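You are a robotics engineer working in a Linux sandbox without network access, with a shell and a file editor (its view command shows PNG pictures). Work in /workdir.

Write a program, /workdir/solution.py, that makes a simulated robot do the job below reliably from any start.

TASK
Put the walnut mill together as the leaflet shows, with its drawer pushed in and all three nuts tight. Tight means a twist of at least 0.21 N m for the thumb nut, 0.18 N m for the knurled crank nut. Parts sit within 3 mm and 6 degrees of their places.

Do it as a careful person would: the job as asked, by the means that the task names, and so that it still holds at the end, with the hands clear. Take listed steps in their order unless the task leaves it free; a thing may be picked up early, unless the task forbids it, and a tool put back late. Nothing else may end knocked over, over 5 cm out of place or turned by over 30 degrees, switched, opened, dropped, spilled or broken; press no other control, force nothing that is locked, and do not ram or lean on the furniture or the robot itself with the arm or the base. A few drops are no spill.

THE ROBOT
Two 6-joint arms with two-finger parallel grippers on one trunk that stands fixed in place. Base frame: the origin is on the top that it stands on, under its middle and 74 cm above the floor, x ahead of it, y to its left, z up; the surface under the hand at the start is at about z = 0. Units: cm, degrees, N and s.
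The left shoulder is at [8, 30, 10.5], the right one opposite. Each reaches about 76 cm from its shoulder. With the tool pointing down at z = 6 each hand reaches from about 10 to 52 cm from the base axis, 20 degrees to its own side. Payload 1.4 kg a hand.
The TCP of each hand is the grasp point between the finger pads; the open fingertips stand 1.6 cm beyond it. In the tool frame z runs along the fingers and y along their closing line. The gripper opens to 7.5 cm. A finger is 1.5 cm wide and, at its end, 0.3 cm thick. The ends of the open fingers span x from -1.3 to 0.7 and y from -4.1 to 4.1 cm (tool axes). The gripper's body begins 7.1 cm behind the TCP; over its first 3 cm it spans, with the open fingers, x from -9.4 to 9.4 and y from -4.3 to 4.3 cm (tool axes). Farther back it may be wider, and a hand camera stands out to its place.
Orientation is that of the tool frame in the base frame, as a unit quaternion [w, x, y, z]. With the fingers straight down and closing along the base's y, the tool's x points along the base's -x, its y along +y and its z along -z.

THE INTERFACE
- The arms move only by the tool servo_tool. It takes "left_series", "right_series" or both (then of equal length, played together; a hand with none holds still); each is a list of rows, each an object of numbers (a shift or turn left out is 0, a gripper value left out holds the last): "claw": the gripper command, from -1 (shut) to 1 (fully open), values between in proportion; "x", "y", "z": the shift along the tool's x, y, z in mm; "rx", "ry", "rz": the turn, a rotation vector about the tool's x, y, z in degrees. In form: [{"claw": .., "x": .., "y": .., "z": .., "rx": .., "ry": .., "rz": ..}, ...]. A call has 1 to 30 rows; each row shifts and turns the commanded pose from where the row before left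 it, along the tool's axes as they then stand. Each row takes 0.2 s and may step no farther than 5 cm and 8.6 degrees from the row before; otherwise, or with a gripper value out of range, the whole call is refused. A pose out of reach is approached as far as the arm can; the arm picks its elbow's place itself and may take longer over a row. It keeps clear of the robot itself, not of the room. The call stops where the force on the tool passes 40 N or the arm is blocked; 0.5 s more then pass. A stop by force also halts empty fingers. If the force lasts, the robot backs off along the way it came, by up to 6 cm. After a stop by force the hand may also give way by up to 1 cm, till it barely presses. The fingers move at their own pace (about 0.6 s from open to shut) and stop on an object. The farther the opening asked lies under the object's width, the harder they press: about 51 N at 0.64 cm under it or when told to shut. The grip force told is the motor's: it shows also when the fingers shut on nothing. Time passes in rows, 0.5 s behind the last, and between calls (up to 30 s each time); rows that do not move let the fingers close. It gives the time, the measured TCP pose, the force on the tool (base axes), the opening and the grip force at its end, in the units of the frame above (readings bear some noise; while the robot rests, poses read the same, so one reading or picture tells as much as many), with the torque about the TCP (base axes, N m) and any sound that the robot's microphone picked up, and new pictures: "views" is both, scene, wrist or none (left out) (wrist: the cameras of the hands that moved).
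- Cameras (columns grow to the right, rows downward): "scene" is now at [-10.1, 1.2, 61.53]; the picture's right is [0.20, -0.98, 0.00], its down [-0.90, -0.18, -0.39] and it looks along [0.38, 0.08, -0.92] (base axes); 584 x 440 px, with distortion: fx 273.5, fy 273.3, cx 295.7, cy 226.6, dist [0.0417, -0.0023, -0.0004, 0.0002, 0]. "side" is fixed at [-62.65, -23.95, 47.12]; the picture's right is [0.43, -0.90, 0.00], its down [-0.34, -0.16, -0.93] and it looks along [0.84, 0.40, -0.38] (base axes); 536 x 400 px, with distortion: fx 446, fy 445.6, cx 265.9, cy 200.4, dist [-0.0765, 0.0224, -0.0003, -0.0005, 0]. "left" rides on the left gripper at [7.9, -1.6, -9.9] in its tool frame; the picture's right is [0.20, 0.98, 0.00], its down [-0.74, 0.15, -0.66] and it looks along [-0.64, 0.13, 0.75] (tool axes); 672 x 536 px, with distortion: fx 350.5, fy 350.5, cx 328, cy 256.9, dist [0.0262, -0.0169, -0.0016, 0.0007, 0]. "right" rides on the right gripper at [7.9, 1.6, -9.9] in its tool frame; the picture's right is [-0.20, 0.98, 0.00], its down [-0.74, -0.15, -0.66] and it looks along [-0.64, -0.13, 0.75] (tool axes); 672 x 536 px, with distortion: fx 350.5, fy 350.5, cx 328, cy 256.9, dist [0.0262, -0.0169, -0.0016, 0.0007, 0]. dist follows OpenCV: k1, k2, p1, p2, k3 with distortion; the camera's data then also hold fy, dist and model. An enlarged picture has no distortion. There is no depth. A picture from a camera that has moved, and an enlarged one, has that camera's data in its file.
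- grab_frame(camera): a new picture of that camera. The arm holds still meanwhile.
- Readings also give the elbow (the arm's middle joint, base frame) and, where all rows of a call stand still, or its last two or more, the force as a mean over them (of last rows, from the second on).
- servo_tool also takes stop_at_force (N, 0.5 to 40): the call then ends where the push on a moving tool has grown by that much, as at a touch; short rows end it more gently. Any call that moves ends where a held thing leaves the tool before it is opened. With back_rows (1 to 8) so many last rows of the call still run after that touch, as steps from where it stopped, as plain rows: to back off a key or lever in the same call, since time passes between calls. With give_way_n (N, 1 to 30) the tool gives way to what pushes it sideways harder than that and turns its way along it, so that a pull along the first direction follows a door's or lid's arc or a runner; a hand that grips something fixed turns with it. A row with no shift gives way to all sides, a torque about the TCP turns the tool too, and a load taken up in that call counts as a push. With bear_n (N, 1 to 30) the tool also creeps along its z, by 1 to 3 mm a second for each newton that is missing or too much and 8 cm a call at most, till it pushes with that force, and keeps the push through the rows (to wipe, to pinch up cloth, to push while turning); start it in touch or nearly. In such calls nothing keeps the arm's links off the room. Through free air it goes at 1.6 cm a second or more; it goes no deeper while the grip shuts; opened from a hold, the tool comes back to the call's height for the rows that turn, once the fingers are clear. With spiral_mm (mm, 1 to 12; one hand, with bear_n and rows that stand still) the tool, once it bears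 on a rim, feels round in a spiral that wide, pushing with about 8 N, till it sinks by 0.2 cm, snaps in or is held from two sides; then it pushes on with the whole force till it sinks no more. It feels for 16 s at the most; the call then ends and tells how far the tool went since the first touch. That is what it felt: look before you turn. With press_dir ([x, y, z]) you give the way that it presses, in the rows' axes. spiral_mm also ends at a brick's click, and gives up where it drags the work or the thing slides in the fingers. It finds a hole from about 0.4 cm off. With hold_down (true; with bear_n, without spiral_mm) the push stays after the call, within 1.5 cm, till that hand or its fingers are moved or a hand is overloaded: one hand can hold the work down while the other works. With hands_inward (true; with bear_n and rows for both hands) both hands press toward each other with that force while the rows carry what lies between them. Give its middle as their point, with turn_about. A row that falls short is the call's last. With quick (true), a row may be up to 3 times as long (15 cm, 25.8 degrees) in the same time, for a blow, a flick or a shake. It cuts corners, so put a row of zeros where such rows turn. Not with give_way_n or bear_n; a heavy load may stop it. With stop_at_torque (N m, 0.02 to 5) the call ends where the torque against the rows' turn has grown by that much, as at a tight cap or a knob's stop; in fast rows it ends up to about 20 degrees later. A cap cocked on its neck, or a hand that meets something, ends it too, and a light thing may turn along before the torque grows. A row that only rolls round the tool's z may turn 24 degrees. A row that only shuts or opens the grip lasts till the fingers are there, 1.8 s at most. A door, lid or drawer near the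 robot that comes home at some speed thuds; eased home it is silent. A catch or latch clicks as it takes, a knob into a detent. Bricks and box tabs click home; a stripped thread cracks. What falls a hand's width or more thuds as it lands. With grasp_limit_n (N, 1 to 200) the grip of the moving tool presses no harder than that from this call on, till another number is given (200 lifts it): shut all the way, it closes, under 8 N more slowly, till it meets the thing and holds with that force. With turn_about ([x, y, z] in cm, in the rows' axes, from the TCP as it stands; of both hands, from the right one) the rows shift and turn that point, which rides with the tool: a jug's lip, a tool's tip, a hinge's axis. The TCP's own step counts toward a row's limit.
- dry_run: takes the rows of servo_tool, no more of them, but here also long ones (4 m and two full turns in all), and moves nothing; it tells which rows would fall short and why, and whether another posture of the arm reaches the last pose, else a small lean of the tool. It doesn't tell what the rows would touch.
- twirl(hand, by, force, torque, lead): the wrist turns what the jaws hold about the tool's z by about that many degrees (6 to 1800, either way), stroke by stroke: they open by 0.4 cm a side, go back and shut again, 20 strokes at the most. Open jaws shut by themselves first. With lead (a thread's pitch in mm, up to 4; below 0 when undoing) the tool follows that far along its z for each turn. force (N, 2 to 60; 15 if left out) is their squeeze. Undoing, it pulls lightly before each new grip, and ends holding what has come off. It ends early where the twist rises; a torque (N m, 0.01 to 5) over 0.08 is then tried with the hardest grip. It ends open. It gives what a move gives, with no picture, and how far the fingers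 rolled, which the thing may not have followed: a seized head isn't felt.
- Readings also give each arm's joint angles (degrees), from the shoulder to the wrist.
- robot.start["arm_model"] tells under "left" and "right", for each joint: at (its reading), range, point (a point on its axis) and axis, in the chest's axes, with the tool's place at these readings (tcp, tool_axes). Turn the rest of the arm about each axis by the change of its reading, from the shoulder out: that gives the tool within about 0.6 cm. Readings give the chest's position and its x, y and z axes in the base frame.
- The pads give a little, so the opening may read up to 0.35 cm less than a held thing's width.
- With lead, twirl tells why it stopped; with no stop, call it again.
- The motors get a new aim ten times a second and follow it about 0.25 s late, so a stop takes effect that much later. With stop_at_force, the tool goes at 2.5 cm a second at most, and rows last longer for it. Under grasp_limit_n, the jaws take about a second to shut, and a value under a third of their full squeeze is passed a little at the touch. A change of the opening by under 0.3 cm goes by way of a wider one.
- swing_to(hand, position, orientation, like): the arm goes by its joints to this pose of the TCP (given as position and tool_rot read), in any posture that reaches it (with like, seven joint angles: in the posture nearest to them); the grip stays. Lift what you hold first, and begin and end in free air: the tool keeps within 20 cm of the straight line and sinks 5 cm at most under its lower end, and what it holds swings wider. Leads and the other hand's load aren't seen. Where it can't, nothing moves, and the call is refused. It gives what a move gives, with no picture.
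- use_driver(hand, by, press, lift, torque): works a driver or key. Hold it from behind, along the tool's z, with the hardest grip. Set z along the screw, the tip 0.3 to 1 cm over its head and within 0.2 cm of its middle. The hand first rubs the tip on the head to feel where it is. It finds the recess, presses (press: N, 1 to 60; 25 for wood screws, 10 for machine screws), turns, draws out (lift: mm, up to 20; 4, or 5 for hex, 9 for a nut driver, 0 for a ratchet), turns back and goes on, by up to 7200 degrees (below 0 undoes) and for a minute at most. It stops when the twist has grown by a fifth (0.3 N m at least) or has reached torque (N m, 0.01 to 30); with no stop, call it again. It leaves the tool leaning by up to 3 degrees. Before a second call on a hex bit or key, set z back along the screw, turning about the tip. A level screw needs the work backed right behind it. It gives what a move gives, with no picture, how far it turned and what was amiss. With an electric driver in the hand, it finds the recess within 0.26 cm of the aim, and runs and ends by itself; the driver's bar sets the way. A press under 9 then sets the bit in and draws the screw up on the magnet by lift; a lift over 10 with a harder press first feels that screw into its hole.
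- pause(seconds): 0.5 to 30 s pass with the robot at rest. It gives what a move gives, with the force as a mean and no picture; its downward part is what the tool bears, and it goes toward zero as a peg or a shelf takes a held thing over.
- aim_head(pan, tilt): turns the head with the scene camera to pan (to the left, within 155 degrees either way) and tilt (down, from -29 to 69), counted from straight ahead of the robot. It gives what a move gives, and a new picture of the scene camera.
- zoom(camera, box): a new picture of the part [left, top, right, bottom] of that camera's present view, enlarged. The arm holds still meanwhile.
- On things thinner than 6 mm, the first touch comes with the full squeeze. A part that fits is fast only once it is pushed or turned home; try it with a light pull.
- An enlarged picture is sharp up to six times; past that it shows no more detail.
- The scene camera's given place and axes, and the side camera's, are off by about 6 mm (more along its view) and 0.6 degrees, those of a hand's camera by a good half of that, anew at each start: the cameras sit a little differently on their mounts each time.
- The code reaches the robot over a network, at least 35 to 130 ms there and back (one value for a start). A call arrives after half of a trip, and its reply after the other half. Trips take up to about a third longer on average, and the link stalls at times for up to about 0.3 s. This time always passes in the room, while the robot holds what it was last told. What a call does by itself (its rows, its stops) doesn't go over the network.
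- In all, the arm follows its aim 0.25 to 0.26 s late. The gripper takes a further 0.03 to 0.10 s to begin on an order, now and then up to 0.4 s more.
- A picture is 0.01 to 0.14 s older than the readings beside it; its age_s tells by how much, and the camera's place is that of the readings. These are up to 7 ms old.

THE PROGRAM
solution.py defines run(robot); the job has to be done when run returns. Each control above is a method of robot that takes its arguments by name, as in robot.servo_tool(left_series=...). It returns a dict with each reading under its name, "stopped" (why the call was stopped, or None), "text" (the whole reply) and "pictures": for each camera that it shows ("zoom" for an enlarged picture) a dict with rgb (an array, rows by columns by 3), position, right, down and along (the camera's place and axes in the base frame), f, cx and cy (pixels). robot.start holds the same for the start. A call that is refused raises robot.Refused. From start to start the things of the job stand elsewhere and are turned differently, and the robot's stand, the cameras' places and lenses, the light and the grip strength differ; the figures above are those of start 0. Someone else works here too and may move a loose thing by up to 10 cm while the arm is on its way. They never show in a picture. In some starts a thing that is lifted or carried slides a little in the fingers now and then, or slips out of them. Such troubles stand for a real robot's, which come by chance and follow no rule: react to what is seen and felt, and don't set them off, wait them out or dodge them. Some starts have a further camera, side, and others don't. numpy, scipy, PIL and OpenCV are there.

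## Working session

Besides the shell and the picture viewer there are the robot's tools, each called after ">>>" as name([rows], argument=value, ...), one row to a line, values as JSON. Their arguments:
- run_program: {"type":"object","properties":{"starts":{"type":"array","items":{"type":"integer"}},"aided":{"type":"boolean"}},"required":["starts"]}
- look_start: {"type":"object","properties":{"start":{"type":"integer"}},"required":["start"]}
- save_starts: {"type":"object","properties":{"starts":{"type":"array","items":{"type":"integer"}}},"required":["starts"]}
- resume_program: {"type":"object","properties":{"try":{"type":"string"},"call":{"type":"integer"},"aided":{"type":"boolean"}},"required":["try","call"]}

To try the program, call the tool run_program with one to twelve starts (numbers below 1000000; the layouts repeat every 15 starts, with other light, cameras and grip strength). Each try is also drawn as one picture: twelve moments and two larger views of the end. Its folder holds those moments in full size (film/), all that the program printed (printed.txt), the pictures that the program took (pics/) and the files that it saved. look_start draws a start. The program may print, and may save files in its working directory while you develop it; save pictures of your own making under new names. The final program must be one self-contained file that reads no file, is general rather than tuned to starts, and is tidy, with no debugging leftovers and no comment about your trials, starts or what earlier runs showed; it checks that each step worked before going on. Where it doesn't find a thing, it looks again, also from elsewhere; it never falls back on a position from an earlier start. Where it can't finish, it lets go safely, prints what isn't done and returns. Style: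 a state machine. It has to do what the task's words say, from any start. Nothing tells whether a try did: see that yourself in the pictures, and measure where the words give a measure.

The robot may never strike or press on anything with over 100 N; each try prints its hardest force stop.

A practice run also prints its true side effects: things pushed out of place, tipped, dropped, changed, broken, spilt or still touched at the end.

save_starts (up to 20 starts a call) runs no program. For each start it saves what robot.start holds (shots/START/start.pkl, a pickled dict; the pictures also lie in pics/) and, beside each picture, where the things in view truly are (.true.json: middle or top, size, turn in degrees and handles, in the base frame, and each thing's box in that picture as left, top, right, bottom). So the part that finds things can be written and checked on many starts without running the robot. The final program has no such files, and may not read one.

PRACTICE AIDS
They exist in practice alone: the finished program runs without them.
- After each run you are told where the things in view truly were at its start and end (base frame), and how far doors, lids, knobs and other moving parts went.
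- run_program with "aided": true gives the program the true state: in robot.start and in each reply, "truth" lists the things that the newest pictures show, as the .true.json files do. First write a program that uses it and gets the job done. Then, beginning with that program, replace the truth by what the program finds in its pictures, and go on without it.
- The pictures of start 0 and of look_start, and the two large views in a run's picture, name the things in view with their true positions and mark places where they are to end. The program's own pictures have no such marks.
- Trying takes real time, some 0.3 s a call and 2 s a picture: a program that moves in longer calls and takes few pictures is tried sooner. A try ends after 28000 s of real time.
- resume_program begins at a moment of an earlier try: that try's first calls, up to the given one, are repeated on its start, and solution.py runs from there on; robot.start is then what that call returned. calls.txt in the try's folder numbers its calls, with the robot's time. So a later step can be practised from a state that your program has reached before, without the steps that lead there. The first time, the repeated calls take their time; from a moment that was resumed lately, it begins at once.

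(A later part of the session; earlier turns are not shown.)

```bash
cd /workdir && ls && wc -l src/*.py && cat src/s10_geom.py src/s20_shapes.py
```

```text
__pycache__
bak
build.sh
dev.py
ed.py
exp
f.sh
hooks.py
keep
mont.py
ortho.py
pics
plot.py
runs
shots
solution.py
src
start0
tr.sh
truth.py
   246 src/s10_geom.py
   214 src/s20_shapes.py
    47 src/s25_parts.py
   158 src/s28_frames.py
   240 src/s30_fit.py
   209 src/s40_arm.py
    93 src/s45_kinds.py
    57 src/s47_steps.py
   414 src/s50_plan.py
   115 src/s60_find.py
   216 src/s70_skills.py
   357 src/s80_job.py
  2366 total
import math
from collections import namedtuple
from contextlib import contextmanager
from functools import cached_property
from itertools import product

import cv2
import numpy as np
from scipy import fft, ndimage
from scipy.sparse.csgraph import dijkstra
from scipy.spatial import ConvexHull
from scipy.spatial.distance import cdist
from scipy.spatial.transform import Rotation

# ----------------------------------------------------------------------------
# Geometry. Lengths are in cm, angles in degrees, poses are 4 x 4 matrices.
# ----------------------------------------------------------------------------

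UP = np.array([0.0, 0.0, 1.0])
SIDES = ("left", "right")
RANDOM = np.random.default_rng(0)


def vec(*values):
    return np.array(values, float)


def norm(v):
    return float(np.linalg.norm(v))


def unit(v):
    return np.asarray(v, float) / max(norm(v), 1e-12)


def wrap(angle, period=360.0):
    return (angle + period / 2) % period - period / 2


def turn(rotvec):
    """The rotation matrix of a rotation vector."""
    return cv2.Rodrigues(np.radians(np.asarray(rotvec, float)))[0]


def rotvec_of(rot):
    return Rotation.from_matrix(rot[:3, :3]).as_rotvec(degrees=True)


def pose(rot=None, at=(0, 0, 0)):
    out = np.eye(4)
    if rot is not None:
        out[:3, :3] = rot[:3, :3]
    out[:3, 3] = at
    return out


def shift(x=0.0, y=0.0, z=0.0):
    return pose(None, (x, y, z))


def moved(poses, by):
    """One or many poses, shifted along the base's axes."""
    out = np.array(poses)
    out[..., :3, 3] += by
    return out


def hinge(axis, angle):
    """Poses turned about a coordinate axis by one or many angles."""
    out = np.zeros(np.shape(angle) + (4, 4)) + np.eye(4)
    i, j = (axis + 1) % 3, (axis + 2) % 3
    out[..., i, i] = out[..., j, j] = np.cos(np.radians(angle))
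    out[..., j, i] = np.sin(np.radians(angle))
    out[..., i, j] = -out[..., j, i]
    return out


def rot_x(angle):
    return hinge(0, angle)


def rot_y(angle):
    return hinge(1, angle)


def rot_z(angle):
    return hinge(2, angle)


def flat_pose(x, y, yaw=0.0, z=0.0):
    return shift(x, y, z) @ rot_z(yaw)


def twisted(twist):
    """The pose of six numbers: a shift and a rotation vector."""
    return pose(turn(twist[3:]), twist[:3])


def twist_of(t):
    return vec(*t[:3, 3], *rotvec_of(t))


def twist_map(t):
    """Takes a small twist of a frame to the twist of the pose t that hangs on it."""
    out = np.kron(np.eye(2), t[:3, :3].T)
    out[:3, 3:] = np.radians(t[:3, :3].T @ np.cross(np.eye(3), t[:3, 3]).T)
    return out


def inverse(t):
    return np.linalg.inv(t)


def apply(t, points):
    """Points moved by one pose, or by each of many."""
    turned = np.asarray(points, float) @ np.swapaxes(t[..., :3, :3], -1, -2)
    return turned + (t[:3, 3] if t.ndim == 2 else t[..., None, :3, 3])


def yaw_of(t):
    return math.degrees(math.atan2(t[1, 0] - t[0, 1], t[0, 0] + t[1, 1]))


def bearing(v):
    return math.degrees(math.atan2(v[1], v[0]))


def heading(angle):
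    return vec(math.cos(math.radians(angle)), math.sin(math.radians(angle)), 0)


def angle_between(a, b):
    return math.degrees(math.atan2(norm(np.cross(a, b)), float(np.dot(a, b))))


def tilt_of(t):
    return angle_between(t[:3, 2], UP)


def gap(a, b):
    """How far two poses lie apart: distance and angle."""
    return norm(a[:3, 3] - b[:3, 3]), norm(rotvec_of(a[:3, :3].T @ b[:3, :3]))


def blend(a, b, share):
    rot = a[:3, :3] @ turn(share * rotvec_of(a[:3, :3].T @ b[:3, :3]))
    return pose(rot, a[:3, 3] + share * (b[:3, 3] - a[:3, 3]))


def aligning(a, b):
    """The least rotation that takes the direction a to b."""
    return turn(unit(np.cross(a, b)) * angle_between(a, b))


def turned_about(rot, point):
    return pose(rot, point - rot[:3, :3] @ point)


DOWN = pose(np.diag([-1.0, 1.0, -1.0]))


def tool_pose(at, azimuth, lean=0.0):
    """The tool at a point, its fingers leaning from straight down toward an azimuth."""
    return pose(rot_z(azimuth) @ rot_y(-lean) @ DOWN, at)


# ----------------------------------------------------------------------------
# Kinematics. Joints: swivel, shoulder, elbow, pitch, yaw, roll, counted alike for both arms.
# ----------------------------------------------------------------------------

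ROOT = {"left": vec(6, 30, 10.5), "right": vec(6, -30, 10.5)}
SHOULDER_OUT, UPPER_ARM, FOREARM, FOREARM_RISE = 2.0, 26.4, 24.5, 6.0
WRIST, HAND, HAND_OFFSET = 7.4, 16.63, 4.4
JOINT_LOW = {"left": vec(-173, -88, 16, -88, -88, -118), "right": vec(-148, -88, 16, -88, -88, -118)}
JOINT_HIGH = {"left": vec(148, 118, 175, 88, 88, 118), "right": vec(173, 118, 175, 88, 88, 118)}


def joints_from_reading(side, reading):
    mirror = 1.0 if side == "right" else -1.0
    a = reading
    return vec(mirror * a[0], a[1], a[3], a[4], mirror * (a[5] - 90), mirror * a[6])


def links(side, q):
    """For one or many postures, the frames of swivel, upper arm, forearm, wrist, hand root, hand and tool."""
    q = np.moveaxis(np.asarray(q, float), -1, 0)
    swivel = shift(*ROOT[side]) @ rot_z(q[0])
    upper = swivel @ moved(rot_y(q[1]), (SHOULDER_OUT, 0, 0))
    fore = upper @ moved(rot_y(q[2] - 90), (0, 0, UPPER_ARM))
    wrist = fore @ moved(rot_y(q[3] - 90), (FOREARM, 0, FOREARM_RISE))
    root = wrist @ moved(rot_x(-q[4]), (0, 0, -WRIST))
    hand = root @ rot_z(-q[5])
    tool = hand @ pose(DOWN, (-HAND_OFFSET, 0, -HAND))
    return swivel, upper, fore, wrist, root, hand, tool


def forward(side, q):
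    return links(side, q)[-1]


def solve(side, tools):
    """The joint angles for one or many tool poses; where the arm is too short, the elbow is past its end."""
    tools = np.asarray(tools, float)
    x, z = tools[..., :3, 0], tools[..., :3, 2]
    w = tools[..., :3, 3] - HAND_OFFSET * x - HAND * z - ROOT[side]
    swivel = np.arctan2(w[..., 1], w[..., 0])
    c, s = np.cos(swivel), np.sin(swivel)
    z_out, z_side = z[..., 0] * c + z[..., 1] * s, z[..., 1] * c - z[..., 0] * s
    x_out, x_side = x[..., 0] * c + x[..., 1] * s, x[..., 1] * c - x[..., 0] * s
    lean = np.arctan2(z_out, -z[..., 2])
    yaw = -np.arcsin(np.clip(z_side, -1, 1))
    x_ahead = x_out * np.cos(lean) + x[..., 2] * np.sin(lean)
    x_up = x[..., 2] * np.cos(lean) - x_out * np.sin(lean)
    roll = np.arctan2(x_side * np.cos(yaw) - x_up * np.sin(yaw), -x_ahead)
    out = np.hypot(w[..., 0], w[..., 1]) - WRIST * np.sin(lean) - SHOULDER_OUT
    up = w[..., 2] + WRIST * np.cos(lean)
    fore = math.hypot(FOREARM, FOREARM_RISE)
    bend = np.arccos(np.clip((out ** 2 + up ** 2 - UPPER_ARM ** 2 - fore ** 2) / (2 * UPPER_ARM * fore), -1, 1))
    shoulder = np.arctan2(out, up) - np.arctan2(fore * np.sin(bend), UPPER_ARM + fore * np.cos(bend))
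    elbow = bend + math.atan2(FOREARM_RISE, FOREARM)
    pitch = math.pi - lean - shoulder - elbow
    return np.degrees(np.stack([swivel, shoulder, elbow, pitch, yaw, roll], -1))


def joint_room(side, q):
    """How many degrees the joints keep from their ends (negative: out of reach)."""
    return np.minimum(q - JOINT_LOW[side], JOINT_HIGH[side] - q).min(-1)


def read_tool(reply, side):
    w, x, y, z = reply[side + "_tool_rot"]
    return pose(Rotation.from_quat([x, y, z, w]).as_matrix(), reply[side + "_position"])


def row_between(a, b):
    """The servo row that takes the commanded pose a to b."""
    step = inverse(a) @ b
    return dict(zip(("x", "y", "z", "rx", "ry", "rz"), map(float, (*step[:3, 3] * 10, *rotvec_of(step)))))


def jacobian(side, q):
    """The tool's shift (cm) and turn (degrees), in base axes, for a degree of each joint."""
    *frames, tool = links(side, q)
    axes = np.array([sign * f[:3, k] for f, k, sign in zip(frames, (2, 1, 1, 1, 0, 2), (1, 1, 1, 1, -1, -1))])
    arms = tool[:3, 3] - np.array([f[:3, 3] for f in frames])
    return np.vstack([np.radians(np.cross(axes, arms)).T, axes.T])


# ----------------------------------------------------------------------------
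# Solid models: they give the edges to look for, what hides what, and clearances.
# ----------------------------------------------------------------------------

EDGE_STEP = 0.12


class Solid:
    """A primitive at a pose within its shape, less the primitives cut out of it."""

    def __init__(self, low, high, at, cuts):
        self.low, self.high = np.asarray(low, float), np.asarray(high, float)
        self.at = np.eye(4) if at is None else at
        self.back = inverse(self.at)
        self.cuts = cuts

    def contains(self, points):
        inside = self.fills(apply(self.back, points))
        for cut in self.cuts:
            inside[inside] = ~cut.contains(points[inside])
        return inside

    def blocks(self, points, eye):
        """Which of the points this solid hides from the eye."""
        local = apply(self.back, points)
        ray = apply(self.back, eye) - local + 1e-9
        a, b = (self.low - local) / ray, (self.high - local) / ray
        enter = np.maximum(np.minimum(a, b).max(1), 0)
        leave = np.minimum(np.maximum(a, b).min(1), 1)
        hit = leave > enter
        if hit.any():
            share = enter[hit, None] + (leave - enter)[hit, None] * np.linspace(0.01, 0.99, 24)
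            hit[hit] = self.contains(points[hit, None] + share[..., None] * (eye - points[hit, None])).any(1)
        return hit

    def placed(self, points, tangents):
        points, tangents = np.vstack([np.zeros((0, 3))] + points), np.vstack([np.zeros((0, 3))] + tangents)
        return apply(self.at, points), tangents @ self.at[:3, :3].T

    def lines(self, pairs):
        points, tangents = [], []
        for a, b in pairs:
            n = max(1, round(norm(b - a) / EDGE_STEP))
            points.append(a + (b - a) * ((np.arange(n) + 0.5) / n)[:, None])
            tangents.append(np.tile(unit(b - a), (n, 1)))
        return self.placed(points, tangents)

    def outline(self, eye):
        return self.lines([])


class Prism(Solid):
    """The convex solid between two polygons whose corners correspond."""

    def __init__(self, first, second, at=None, cuts=()):
        self.first, self.second = np.array(first, float), np.array(second, float)
        self.corners = np.vstack([self.first, self.second])
        self.planes = np.unique(ConvexHull(self.corners).equations.round(6), axis=0)
        super().__init__(self.corners.min(0), self.corners.max(0), at, cuts)

    def fills(self, local):
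        return (local @ self.planes[:, :3].T < -self.planes[:, 3]).all(-1)

    def creases(self):
        a, b = self.first, self.second
        return self.lines([*zip(a, b), *zip(a, np.roll(a, 1, 0)), *zip(b, np.roll(b, 1, 0))])


def box(x, y, z, **more):
    """A box; each extent is a pair of bounds or a half width."""
    (x0, x1), (y0, y1), (z0, z1) = [e if isinstance(e, tuple) else (-e, e) for e in (x, y, z)]
    plan = [(x0, y0), (x1, y0), (x1, y1), (x0, y1)]
    return Prism([(*p, z0) for p in plan], [(*p, z1) for p in plan], **more)


class Lathe(Solid):
    """A solid of revolution about z, from (radius, height) pairs in rising order."""

    def __init__(self, *profile, at=None, cuts=()):
        self.radii, self.heights = np.array(profile, float).T
        self.heights = self.heights + 1e-6 * np.arange(len(profile))
        r = self.radii.max()
        ring = np.array([heading(a) for a in range(0, 360, 20)])
        self.corners = np.vstack([ring * r + UP * z for r, z in profile])
        super().__init__((-r, -r, self.heights[0]), (r, r, self.heights[-1]), at, cuts)

    def fills(self, local):
        return np.hypot(local[..., 0], local[..., 1]) < np.interp(local[..., 2], self.heights, self.radii, 0, 0)

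    def creases(self):
        points, tangents = [], []
        for r, z in zip(self.radii, self.heights):
            a = np.linspace(0, 2 * math.pi, max(12, round(2 * math.pi * r / EDGE_STEP)), endpoint=False)
            points.append(np.stack([r * np.cos(a), r * np.sin(a), z + 0 * a], 1))
            tangents.append(np.stack([-np.sin(a), np.cos(a), 0 * a], 1))
        return self.placed(points, tangents)

    def outline(self, eye):
        eye = apply(self.back, eye)
        pairs = []
        for r0, r1, z0, z1 in zip(self.radii, self.radii[1:], self.heights, self.heights[1:]):
            cosine = (r0 + (r1 - r0) * (eye[2] - z0) / (z1 - z0)) / max(norm(eye[:2]), 1e-6)
            if abs(cosine) < 1 and z1 - z0 > 0.15:
                for sign in (-1, 1):
                    way = heading(bearing(eye) + sign * math.degrees(math.acos(cosine)))
                    pairs.append((way * r0 + UP * z0, way * r1 + UP * z1))
        return self.lines(pairs)


class Shape:
    """A union of solids. Edges within the vague solids are not looked for."""

    def __init__(self, *solids, vague=()):
        self.solids, self.vague = solids, vague
        self.lumps = [apply(s.at, s.corners) for s in solids]
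        self.corners = np.vstack(self.lumps)
        self.low, self.high = self.corners.min(0), self.corners.max(0)
        self.middle = (self.low + self.high) / 2
        self.radius = float(np.linalg.norm(self.corners - self.middle, axis=1).max())
        self.cell = min(0.3, self.radius / 20)

    def contains(self, points):
        return np.any([s.contains(points) for s in self.solids], 0)

    def on_surface(self, pieces, creased):
        """Of candidate edge points, those on the surface, with tangents and outward directions."""
        points, tangents = (np.vstack(column) for column in zip(*pieces))
        u = np.cross(tangents, (0.53, 0.31, 0.79))
        u /= np.linalg.norm(u, axis=1, keepdims=True)
        a = np.linspace(0, 2 * math.pi, 36 if creased else 8, endpoint=False)[:, None]
        around = u[:, None] * np.cos(a) + np.cross(tangents, u)[:, None] * np.sin(a)
        inside = self.contains(points[:, None] + 0.015 * around)
        share = inside.mean(1)
        keep = (share > 0.05) & (share < 0.95) & (abs(share - 0.5) > 0.09 if creased else True)
        for solid in self.vague:
            keep &= ~solid.contains(points)
        out = -(around * inside[..., None]).sum(1)[keep]
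        return points[keep], tangents[keep], out / (np.linalg.norm(out, axis=1, keepdims=True) + 1e-9)

    @cached_property
    def creases(self):
        return self.on_surface([p.creases() for s in self.solids for p in (s, *s.cuts)], True)

    def edges(self, eye):
        outline = self.on_surface([s.outline(eye) for s in self.solids], False)
        return [np.vstack(pair) for pair in zip(self.creases, outline)]

    def blocks(self, points, eye):
        ray = points - eye
        share = np.clip(ray @ (self.middle - eye) / (ray ** 2).sum(1), 0, 1)
        open_ = np.flatnonzero(np.linalg.norm(eye + share[:, None] * ray - self.middle, axis=1) < self.radius)
        hidden = np.zeros(len(points), bool)
        for solid in self.solids:
            if len(open_):
                hit = solid.blocks(points[open_], eye)
                hidden[open_[hit]] = True
                open_ = open_[~hit]
        return hidden

    @cached_property
    def field(self):
        """The first grid point, the signed distances on the grid, and points on the skin."""
        half = np.ceil(((self.high - self.low) / 2 + 1.5) / self.cell)
        axes = [m + self.cell * np.arange(-n, n + 1) for m, n in zip(self.middle, half)]
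        grid = np.stack(np.meshgrid(*axes, indexing="ij"), -1)
        inside = self.contains(grid)
        depth = ndimage.distance_transform_edt(inside)
        signed = np.where(inside, 0.5 - depth, ndimage.distance_transform_edt(~inside) - 0.5) * self.cell
        skin = grid[depth == 1]
        skin = skin[np.argsort(-np.linalg.norm(skin - self.middle, axis=1))]
        first = np.unique(np.floor(skin / (self.radius / 3.2)), axis=0, return_index=True)[1]
        return grid[0, 0, 0].copy(), signed.astype(np.float32), skin[first]

    @property
    def skin(self):
        return self.field[2]

    @cached_property
    def core(self):
        """Points strewn through the inside."""
        points = RANDOM.uniform(self.low, self.high, (4000, 3))
        return points[self.contains(points)][:400]

    def distance(self, points):
        origin, signed, _ = self.field
        index = (points - origin) / self.cell
        held = np.clip(index, 0, np.array(signed.shape) - 1)
        near = ndimage.map_coordinates(signed, held.T, order=1)
        return near + 0.8 * self.cell * np.linalg.norm(index - held, axis=1)


class Balls:
    """A rough shape of spheres."""

    def __init__(self, centres, radii):
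        self.centres, self.radii = centres, radii

    @property
    def lumps(self):
        around = np.array([unit(v) for v in product((-1, 0, 1), repeat=3)])
        return self.centres[:, None] + self.radii[:, None, None] * around

    def blocks(self, points, eye):
        offsets = self.centres - eye
        apart = np.linalg.norm(offsets, axis=1) > self.radii + 2
        length = np.linalg.norm(points - eye, axis=1, keepdims=True)
        along = (points - eye) / length @ offsets[apart].T
        aside = (offsets[apart] ** 2).sum(1) - along ** 2
        return ((aside < self.radii[apart] ** 2) & (along > 0) & (along < length)).any(1)

    def distance(self, points):
        return (cdist(points, self.centres) - self.radii).min(1)
```

```bash
cd /workdir && cat src/s25_parts.py src/s28_frames.py src/s30_fit.py
```

```text
# ----------------------------------------------------------------------------
# The mill's parts. Each has its origin on its axis, at its lower end; the front is toward -y.
# ----------------------------------------------------------------------------

POSTS = (5.38, -5.38)


def rod(radius, low, high, **more):
    return Lathe((radius, low), (radius, high), **more)


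def nut_shape(radius, bore):
    return Shape(Lathe((0.92, 0), (0.92, 0.5), (radius, 0.5), (radius, 1.4), cuts=[rod(bore, 0, 1.4)]))


BASE = Shape(
    box(7.47, (-11.48, 6.36), (0, 1.52)),
    box(6.21, 6.03, (1.52, 9.3), cuts=[box(4.6, (-7, 5), (1.5, 6.0)), rod(2.1, 5, 9.4)]),
    box(6.86, 6.43, (9.3, 9.8), cuts=[rod(2.0, 9.3, 9.8)]),
    rod(3.5, 9.8, 10.6, cuts=[rod(2.69, 9.8, 10.6), box(0.47, 4, (9.8, 10.601))]),
    rod(0.88, 6.2, 7.8, cuts=[rod(0.45, 6.6, 7.8)]),
    *[Lathe((0.4, 9.8), (0.4, 18.7), (0.3, 18.85), at=shift(x)) for x in POSTS])
DRAWER = Shape(
    box(4.4, (-3.8, 6.65), (0, 3.95), cuts=[box(4.05, (-3.45, 6.3), (0.3, 3.95))]),
    box(5.2, (-4.6, -3.8), (0, 4.5)),
    Lathe((0.9, -6.65), (0.9, -5.75), (0.4, -5.75), (0.4, -4.6), at=shift(z=2.4) @ rot_x(-90)))
RING = Shape(
    rod(2.6, 0, 2, cuts=[rod(1.85, 0, 2)]),
    *[box(0.39, reach, (0, 0.8)) for reach in ((2.5, 3.3), (-3.3, -2.5))])
SPINDLE = Shape(
    Lathe((0.4, 0), (0.4, 3.1), (1.65, 3.1), (0.85, 5.5), (0.6, 5.5), (0.6, 12.6)),
    box(0.4, 0.4, (12.6, 13.3)),
    rod(0.3, 13.3, 14.9))
HOPPER = Shape(Lathe((3.3, 0), (3.3, 1.2), (3.1, 1.2), (4.3, 4.2), (4.3, 5.4),
                     cuts=[Lathe((2.68, 0), (2.68, 1.2), (4.0, 4.2), (4.0, 5.4))]))
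BRIDGE = Shape(box(6.8, 1.5, (0, 1), cuts=[rod(0.96, 0, 1), *[rod(0.48, 0, 1, at=shift(x)) for x in POSTS]]))
BUSHING = Shape(Lathe((0.87, 0), (0.87, 1), (1.3, 1), (1.3, 2.1), cuts=[rod(0.65, 0, 2.1)]))
CRANK = Shape(
    rod(1.3, 0, 0.8, cuts=[box(0.43, 0.43, (0, 0.8))]),
    box((0.9, 9.3), 0.82, (0, 0.7)),
    Lathe((0.6, 0.7), (1.26, 2.15), (1.26, 3.75), (0.8, 4.4), at=shift(8.25)))
THUMB_NUT = nut_shape(1.48, 0.48)
CRANK_NUT = nut_shape(1.27, 0.385)
BLOCK = Shape(box(3.5, 3.5, (0, 3), cuts=[rod(0.48, 0, 3)]))
LEAFLET = Shape(Prism(*[[(x, 0, 0), (x, 15.1, 26.5), (x, 19, 0)] for x in (-21, 21)]), vague=[box(22, (15.3, 20), 27)])


# ----------------------------------------------------------------------------
# Where things are: a tree of frames, estimated together by one Kalman filter.
# ----------------------------------------------------------------------------


class Belief:
    """The joint covariance of all frames that are in doubt."""

    def __init__(self):
        self.slots = {}
        self.covariance = np.zeros((0, 0))

    def widen(self, frame, covariance):
        if frame not in self.slots:
            self.slots[frame] = slice(len(self.covariance), len(self.covariance) + len(covariance))
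            self.covariance = np.pad(self.covariance, (0, len(covariance)))
        self.covariance[self.slots[frame], self.slots[frame]] += covariance

    def fade(self, frame, keep):
        if frame in self.slots:
            self.covariance[:, self.slots[frame]] *= keep
            self.covariance.T[:, self.slots[frame]] *= keep

    def freedom(self, frames):
        """How the frames' twists, and all estimates with them, follow from independent unit errors."""
        choice = np.zeros((6 * len(frames), len(self.covariance)))
        for k, frame in enumerate(frames):
            choice[6 * k:6 * k + 6, self.slots[frame]] = frame.basis
        values, axes = np.linalg.eigh(choice @ self.covariance @ choice.T)
        axes, sizes = axes[:, values > 1e-8], np.sqrt(values[values > 1e-8])
        return axes * sizes, self.covariance @ choice.T @ axes / sizes

    def update(self, gain, state, covariance):
        for frame, slot in self.slots.items():
            frame.nudge(gain[slot] @ state)
        self.covariance += gain @ (covariance - np.eye(len(state))) @ gain.T
        self.covariance = (self.covariance + self.covariance.T) / 2


class Frame:
    """A pose that hangs on a parent frame. The one without a parent is the robot's base."""

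    basis = np.eye(6)

    def __init__(self, parent=None, local=None):
        self.parent, self.local = parent, np.eye(4) if local is None else local
        self.belief = Belief() if parent is None else parent.belief

    @property
    def world(self):
        return self.local if self.parent is None else self.parent.world @ self.local

    @property
    def place(self):
        return self.world[:3, 3].copy()

    def within(self, other):
        return inverse(other.world) @ self.world

    def hangs_on(self, other):
        return self is other or (self.parent is not None and self.parent.hangs_on(other))

    def nudge(self, change):
        self.local = self.local @ twisted(change)

    def put(self, parent, world=None):
        """Hangs it on a parent, where it is or at a new pose, free of doubt."""
        self.local = inverse(parent.world) @ (self.world if world is None else world)
        self.parent = parent
        self.belief.fade(self, 0.0)
        return self

    @contextmanager
    def imagined(self, world):
        """Has it at another pose for a while."""
        local, self.local = self.local, inverse(self.parent.world) @ world
        yield
        self.local = local

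    def loosen(self, along, about, axes=None):
        """Adds doubt: so much along and about its own axes, or those of a given pose."""
        spread = np.diag(np.r_[np.broadcast_to(along, 3), np.broadcast_to(about, 3)])
        if axes is not None:
            spread = twist_map(inverse(axes) @ self.world) @ spread
        self.belief.widen(self, spread @ spread.T)
        return self

    def loosen_flat(self, along, about):
        """Adds the doubt of a thing that may have slid on the table."""
        return self.loosen((along, along, 0), (0, 0, about), shift(*self.place))


class Body(Frame):
    def __init__(self, shape, parent, local=None):
        super().__init__(parent, local)
        self.shape = shape

    @property
    def middle(self):
        return apply(self.world, self.shape.middle)

    @property
    def corners(self):
        return apply(self.world, self.shape.corners)

    def distance(self, points):
        return self.shape.distance(apply(inverse(self.world), points))


class Hand(Frame):
    """The true tool pose: the motors' reading, corrected by what the pictures have taught about the arm.

    The errors are a passing twist, the misplacement of the stand and of each link, and each joint's offset and sag.
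    """

    PASSING = np.repeat((0.06, 0.15), 3)
    LASTING = np.concatenate([np.repeat((0.7, 0.8) + 6 * (0.3, 0.3), 3), np.repeat((1.4, 1.0), 6)])

    def __init__(self, side, base, reading):
        super().__init__(base, reading)
        self.side, self.reading = side, reading
        self.errors = np.zeros(6 + len(self.LASTING))
        self.belief.widen(self, np.diag(np.r_[self.PASSING, self.LASTING] ** 2))
        self.read(reading)

    def slopes(self, reading):
        q = solve(self.side, reading)
        *frames, tool = links(self.side, q)
        by_joint = jacobian(self.side, q)
        own = np.kron(np.eye(2), tool[:3, :3].T) @ by_joint
        by_link = [twist_map(inverse(frame) @ tool) for frame in (shift(*ROOT[self.side]), *frames)]
        return np.hstack([np.eye(6), *by_link, own, own * by_joint[2] / 0.35])

    def read(self, reading):
        distance, angle = gap(self.reading, reading)
        keep = np.ones(len(self.errors))
        keep[:6] = 0.95 * math.exp(-distance / 25 - angle / 60)
        self.errors *= keep
        self.belief.fade(self, keep)
        self.belief.widen(self, np.diag((1 - keep ** 2) * np.r_[self.PASSING, self.LASTING] ** 2))
        self.reading, self.basis = reading, self.slopes(reading)
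        self.nudge(0.0)

    def nudge(self, change):
        self.errors += change
        self.local = self.reading @ twisted(self.basis @ self.errors)

    def shake(self, along, about):
        """Adds passing doubt."""
        self.belief.widen(self, np.diag(np.r_[np.repeat((along, about), 3), 0 * self.LASTING] ** 2))

    def reading_for(self, true):
        reading = true @ inverse(twisted(self.basis @ self.errors))
        for _ in range(2):
            reading = true @ inverse(twisted(self.slopes(reading) @ self.errors))
        return reading


# ----------------------------------------------------------------------------
# Fitting the models' edges to pictures.
# ----------------------------------------------------------------------------

BINS = 12


class Picture:
    """A picture without distortion, taken from a camera frame (x right, y down, z along)."""

    def __init__(self, rgb, focal, centre, camera):
        self.rgb, self.focal, self.centre, self.camera = rgb, focal, np.asarray(centre, float), camera
        self.size = np.array(rgb.shape[1::-1])
        self.masked = np.zeros(rgb.shape[:2], np.uint8)

    @cached_property
    def tones(self):
        level = max(float(np.percentile(self.rgb[::4, ::4, 1], 90)), 40.0)
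        return cv2.GaussianBlur(np.sqrt(self.rgb.astype(np.float32) / level + 0.04), (0, 0), 0.8)

    @cached_property
    def edge_gaps(self):
        """At half size, for each direction of an edge's normal, the distance to the nearest such edge."""
        edges, angle = find_edges(cv2.pyrDown(self.tones))
        gaps = [cv2.distanceTransform((~(edges & (abs(wrap(angle - 180 * k / BINS, 180)) < 17))).astype(np.uint8),
                                      cv2.DIST_L2, 3) for k in range(BINS)]
        return np.minimum(2 * np.array(gaps), 500)

    def project(self, points):
        seen = apply(inverse(self.camera.world), points)
        depth = np.maximum(seen[..., 2:], 0.01)
        return seen[..., :2] / depth * self.focal + self.centre, depth[..., 0]

    def shows(self, pixels, border=3):
        inside = ((pixels > border) & (pixels < self.size - 1 - border)).all(-1)
        at = pixels[inside].round().astype(int)
        inside[inside] = self.masked[at[:, 1], at[:, 0]] == 0
        return inside


def find_edges(tones):
    """Thin edges above the picture's own grain, and the direction of the gradient."""
    dx, dy = cv2.Sobel(tones, cv2.CV_32F, 1, 0) / 8, cv2.Sobel(tones, cv2.CV_32F, 0, 1) / 8
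    xx, yy, xy = (dx * dx).mean(2), (dy * dy).mean(2), (dx * dy).mean(2)
    angle = 0.5 * np.arctan2(2 * xy, xx - yy)
    strength = np.sqrt(np.hypot(xx - yy, 2 * xy))
    floor = 10000 * float(np.clip(2.2 * np.percentile(strength[::2, ::2], 40), 0.004, 0.009))
    edges = cv2.Canny((10000 * strength * np.cos(angle)).astype(np.int16),
                      (10000 * strength * np.sin(angle)).astype(np.int16), floor, 2 * floor, L2gradient=True)
    return edges > 0, np.degrees(angle)


class Sight:
    """The edge points of one body that one picture should show."""

    def __init__(self, picture, body, occluders, most=420):
        self.picture, self.body = picture, body
        world, eye = body.world, picture.camera.place
        points, tangents, out = body.shape.edges(apply(inverse(world), eye))
        pixels, depth = picture.project(apply(world, points))
        length = np.linalg.norm(picture.project(apply(world, points + EDGE_STEP * tangents))[0] - pixels, axis=1)
        length = np.minimum(length, 40) * (picture.shows(pixels) & (depth > 2))
        spacing = max(3.0, length.sum() / (2 * most))
        keep = np.flatnonzero(np.diff(np.floor(np.cumsum(length) / spacing), prepend=0))
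        for other in [body] + [o for o in occluders if o is not body]:
            back = inverse(other.world)
            keep = keep[~other.shape.blocks(apply(back @ world, points[keep] + 0.04 * out[keep]), apply(back, eye))]
        self.points, self.tangents = points[keep], tangents[keep]
        self.likely = np.zeros(len(keep))

    @property
    def matched(self):
        return self.likely > 0.3

    def linearise(self, loose):
        """Pixels, their derivatives by the fit's state, and pixels per cm."""
        points = apply(self.body.world, self.points)
        camera = self.picture.camera
        pixels, depth = self.picture.project(points)
        slope = (pixels - self.picture.centre) / self.picture.focal
        axes = camera.world[:3, :3].T
        scale = self.picture.focal / depth
        by_point = (axes[None, :2] - slope[..., None] * axes[2]) * scale[:, None, None]
        by_twist = np.concatenate([by_point, np.radians(np.cross(points[:, None], by_point))], 2)
        twists = sum((self.body.hangs_on(frame) - camera.hangs_on(frame)) * twist_map(inverse(frame.world)) @ spread
                     for frame, spread in loose.items())
        return pixels, by_twist @ twists, scale

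    def normals(self):
        world = self.body.world
        along = (self.picture.project(apply(world, self.points + 0.01 * self.tangents))[0]
                 - self.picture.project(apply(world, self.points))[0])
        along /= np.linalg.norm(along, axis=1, keepdims=True) + 1e-12
        return np.stack([-along[:, 1], along[:, 0]], 1)

    def probe(self, pixels, reach):
        """Notes the picture's edges across each model edge: their offsets and how marked they are."""
        self.origin, self.normal = pixels, self.normals()
        along = np.stack([self.normal[:, 1], -self.normal[:, 0]], 1)
        steps = np.arange(-reach - 2, reach + 3)
        line = pixels[:, None] + steps[:, None] * self.normal[:, None]
        profile = np.mean([cv2.remap(self.picture.tones, (line + k * along[:, None]).astype(np.float32), None,
                                     cv2.INTER_LINEAR, borderMode=cv2.BORDER_REPLICATE)
                           for k in (-3, -1.5, 0, 1.5, 3)], 0)
        slope = np.sqrt(((profile[:, 2:] - profile[:, :-2]) ** 2).mean(2)) / 2
        before, here, after = slope[:, :-2], slope[:, 1:-1], slope[:, 2:]
        grain = float(np.clip(4 * np.percentile(slope, 35), 0.006, 0.02))
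        marked = ((here > before) & (here >= after)) * here ** 3 / (here ** 3 + grain ** 3)
        marked *= (here / (here.max(1, keepdims=True) + 1e-9)) ** 0.4
        offset = steps[2:-2] + np.clip(0.5 * (after - before) / np.maximum(2 * here - before - after, 1e-9), -1, 1)
        best = np.argsort(-marked, axis=1)[:, :4]
        self.offset, self.marked = np.take_along_axis(offset, best, 1), np.take_along_axis(marked, best, 1)

    def match(self, pixels, width):
        """For each point, how far off the likeliest edge lies. Notes how likely it is."""
        miss = self.offset - ((pixels - self.origin) * self.normal).sum(1)[:, None]
        likely = self.marked * np.exp(-0.5 * (miss / width[:, None]) ** 2)
        pick = np.arange(len(miss)), likely.argmax(1)
        self.likely = likely[pick]
        return miss[pick]


class Fit:
    """Moves the frames, within their doubt, until the bodies' edges lie on the pictures' edges."""

    def __init__(self, pairs, occluders=()):
        self.pairs, self.occluders = pairs, occluders
        self.belief = pairs[0][1].belief
        frames = [f for f in self.belief.slots if any(b.hangs_on(f) != p.camera.hangs_on(f) for p, b in pairs)]
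        self.prior = self.belief.covariance.copy()
        spread, self.gain = self.belief.freedom(frames)
        self.loose = dict(zip(frames, spread.reshape(len(frames), 6, -1)))
        self.first = {frame: frame.local.copy() for frame in frames}
        self.state = np.zeros(spread.shape[1])
        self.firmness = np.eye(len(self.state))
        self.look()

    def look(self):
        sights = [Sight(picture, body, self.occluders) for picture, body in self.pairs]
        self.sights = [s for s in sights if len(s.points) > 3]

    def set_state(self, state):
        self.state = state
        for frame, spread in self.loose.items():
            frame.local = self.first[frame] @ twisted(spread @ state)

    def undo(self):
        for frame in self.loose:
            frame.local = self.first[frame]
        return self

    def accept(self):
        self.undo()
        self.belief.covariance = self.prior
        self.belief.update(self.gain, self.state, np.linalg.inv(self.firmness))
        return self

    def search(self, count=1500):
        """Anneals a cloud of guesses on the edge distances, then refines the best of them."""
        terms = []
        for sight in self.sights:
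            pixels, slopes, _ = sight.linearise(self.loose)
            normal = sight.normals()
            bins = np.round(np.arctan2(normal[:, 1], normal[:, 0]) * BINS / math.pi).astype(int) % BINS
            some = slice(None, None, 1 + sum(len(s.points) for s in self.sights) // 260)
            terms.append((sight.picture.edge_gaps, pixels[some], slopes[some], bins[some]))
        if not terms:
            return self
        slopes = np.concatenate([t[2] for t in terms]).reshape(-1, len(self.state))
        stiffness, axes = np.linalg.eigh(2 * slopes.T @ slopes / len(slopes))
        axes, stiffness = axes[:, stiffness > 1], stiffness[stiffness > 1]
        width = max(math.sqrt(stiffness.sum()) / 3.5, 3.0)
        here = self.state @ axes
        cloud = RANDOM.normal(size=(2 * count, len(stiffness))) * 1.2 - here
        cloud[0] = 0
        while len(stiffness):
            score = -0.004 * ((cloud + here) ** 2).sum(1)
            for gaps, pixels, slope, bins in terms:
                shifts = cloud @ (slope @ axes).reshape(-1, len(stiffness)).T
                at = (pixels + shifts.reshape(len(cloud), -1, 2)) / 2 + 0.5
                column = np.clip(at[..., 0].astype(int), 0, gaps.shape[2] - 1)
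                row = np.clip(at[..., 1].astype(int), 0, gaps.shape[1] - 1)
                score += (1 / (1 + (gaps[bins, row, column] / width) ** 2)).sum(1) * 2 / len(slopes)
            cloud = np.tile(cloud[np.argsort(-score)[:count // 15]], (15, 1))
            if width < 2.5:
                break
            width *= 0.7
            scatter = RANDOM.normal(size=cloud.shape) / np.sqrt(stiffness / (0.8 * width) ** 2 + 3)
            cloud[count // 15:] += scatter[count // 15:]
        self.set_state(self.state + axes @ cloud[0])
        self.look()
        return self.refine()

    def refine(self, widths=(6.0, 3.0, 1.5)):
        for width in widths:
            for step in range(4):
                self.firmness, pull = np.eye(len(self.state)), -self.state
                for sight in self.sights:
                    pixels, slopes, scale = sight.linearise(self.loose)
                    if step == 0:
                        sight.probe(pixels, int(2.5 * width) + 3)
                    miss = sight.match(pixels, np.hypot(width * 0.85 ** step, 0.012 * scale))
                    weight = sight.likely / (sight.likely + 0.2) / (2 * np.hypot(0.6, 0.02 * scale)) ** 2
                    rows = np.einsum("nc,nck->nk", sight.normal, slopes)
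                    self.firmness += rows.T @ (rows * weight[:, None])
                    pull = pull + rows.T @ (weight * miss)
                self.set_state(self.state + np.linalg.solve(self.firmness, pull))
        return self

    def support(self, body=None, picture=None):
        """The share of the expected edge points that were found, on a body and what hangs on it."""
        matched = [s.matched for s in self.sights
                   if (body is None or s.body.hangs_on(body)) and picture in (None, s.picture)]
        return sum(m.sum() for m in matched) / (sum(len(m) for m in matched) + 5)


def agreement(sights):
    return sum(s.likely.sum() for s in sights) / (sum(len(s.likely) for s in sights) + 5)


def find_turn(pictures, part, occluders):
    """Turns an almost round part about its axis until its marks lie on the pictures' edges."""
    shape, period = part.kind.marks
    marks, first, scores = Body(shape, part), part.local, []
    angles = wrap(np.arange(0, period, 3.0), period)
    for angle in angles:
        part.local = first @ rot_z(angle)
        sights = [sight for sight in (Sight(picture, marks, occluders, 60) for picture in pictures) if len(sight.points) > 3]
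        for sight in sights:
            pixels, depth = sight.picture.project(apply(marks.world, sight.points))
            sight.probe(pixels, 6)
            sight.match(pixels, np.hypot(1.0, 0.025 * sight.picture.focal / depth))
        scores.append(agreement(sights))
    part.local = first
    if max(scores) > scores[0] + 0.04:
        part.local = first @ rot_z(angles[np.argmax(scores)])
        part.loosen(0.03, (0.5, 0.5, 3.0))
    return part.local is not first
```

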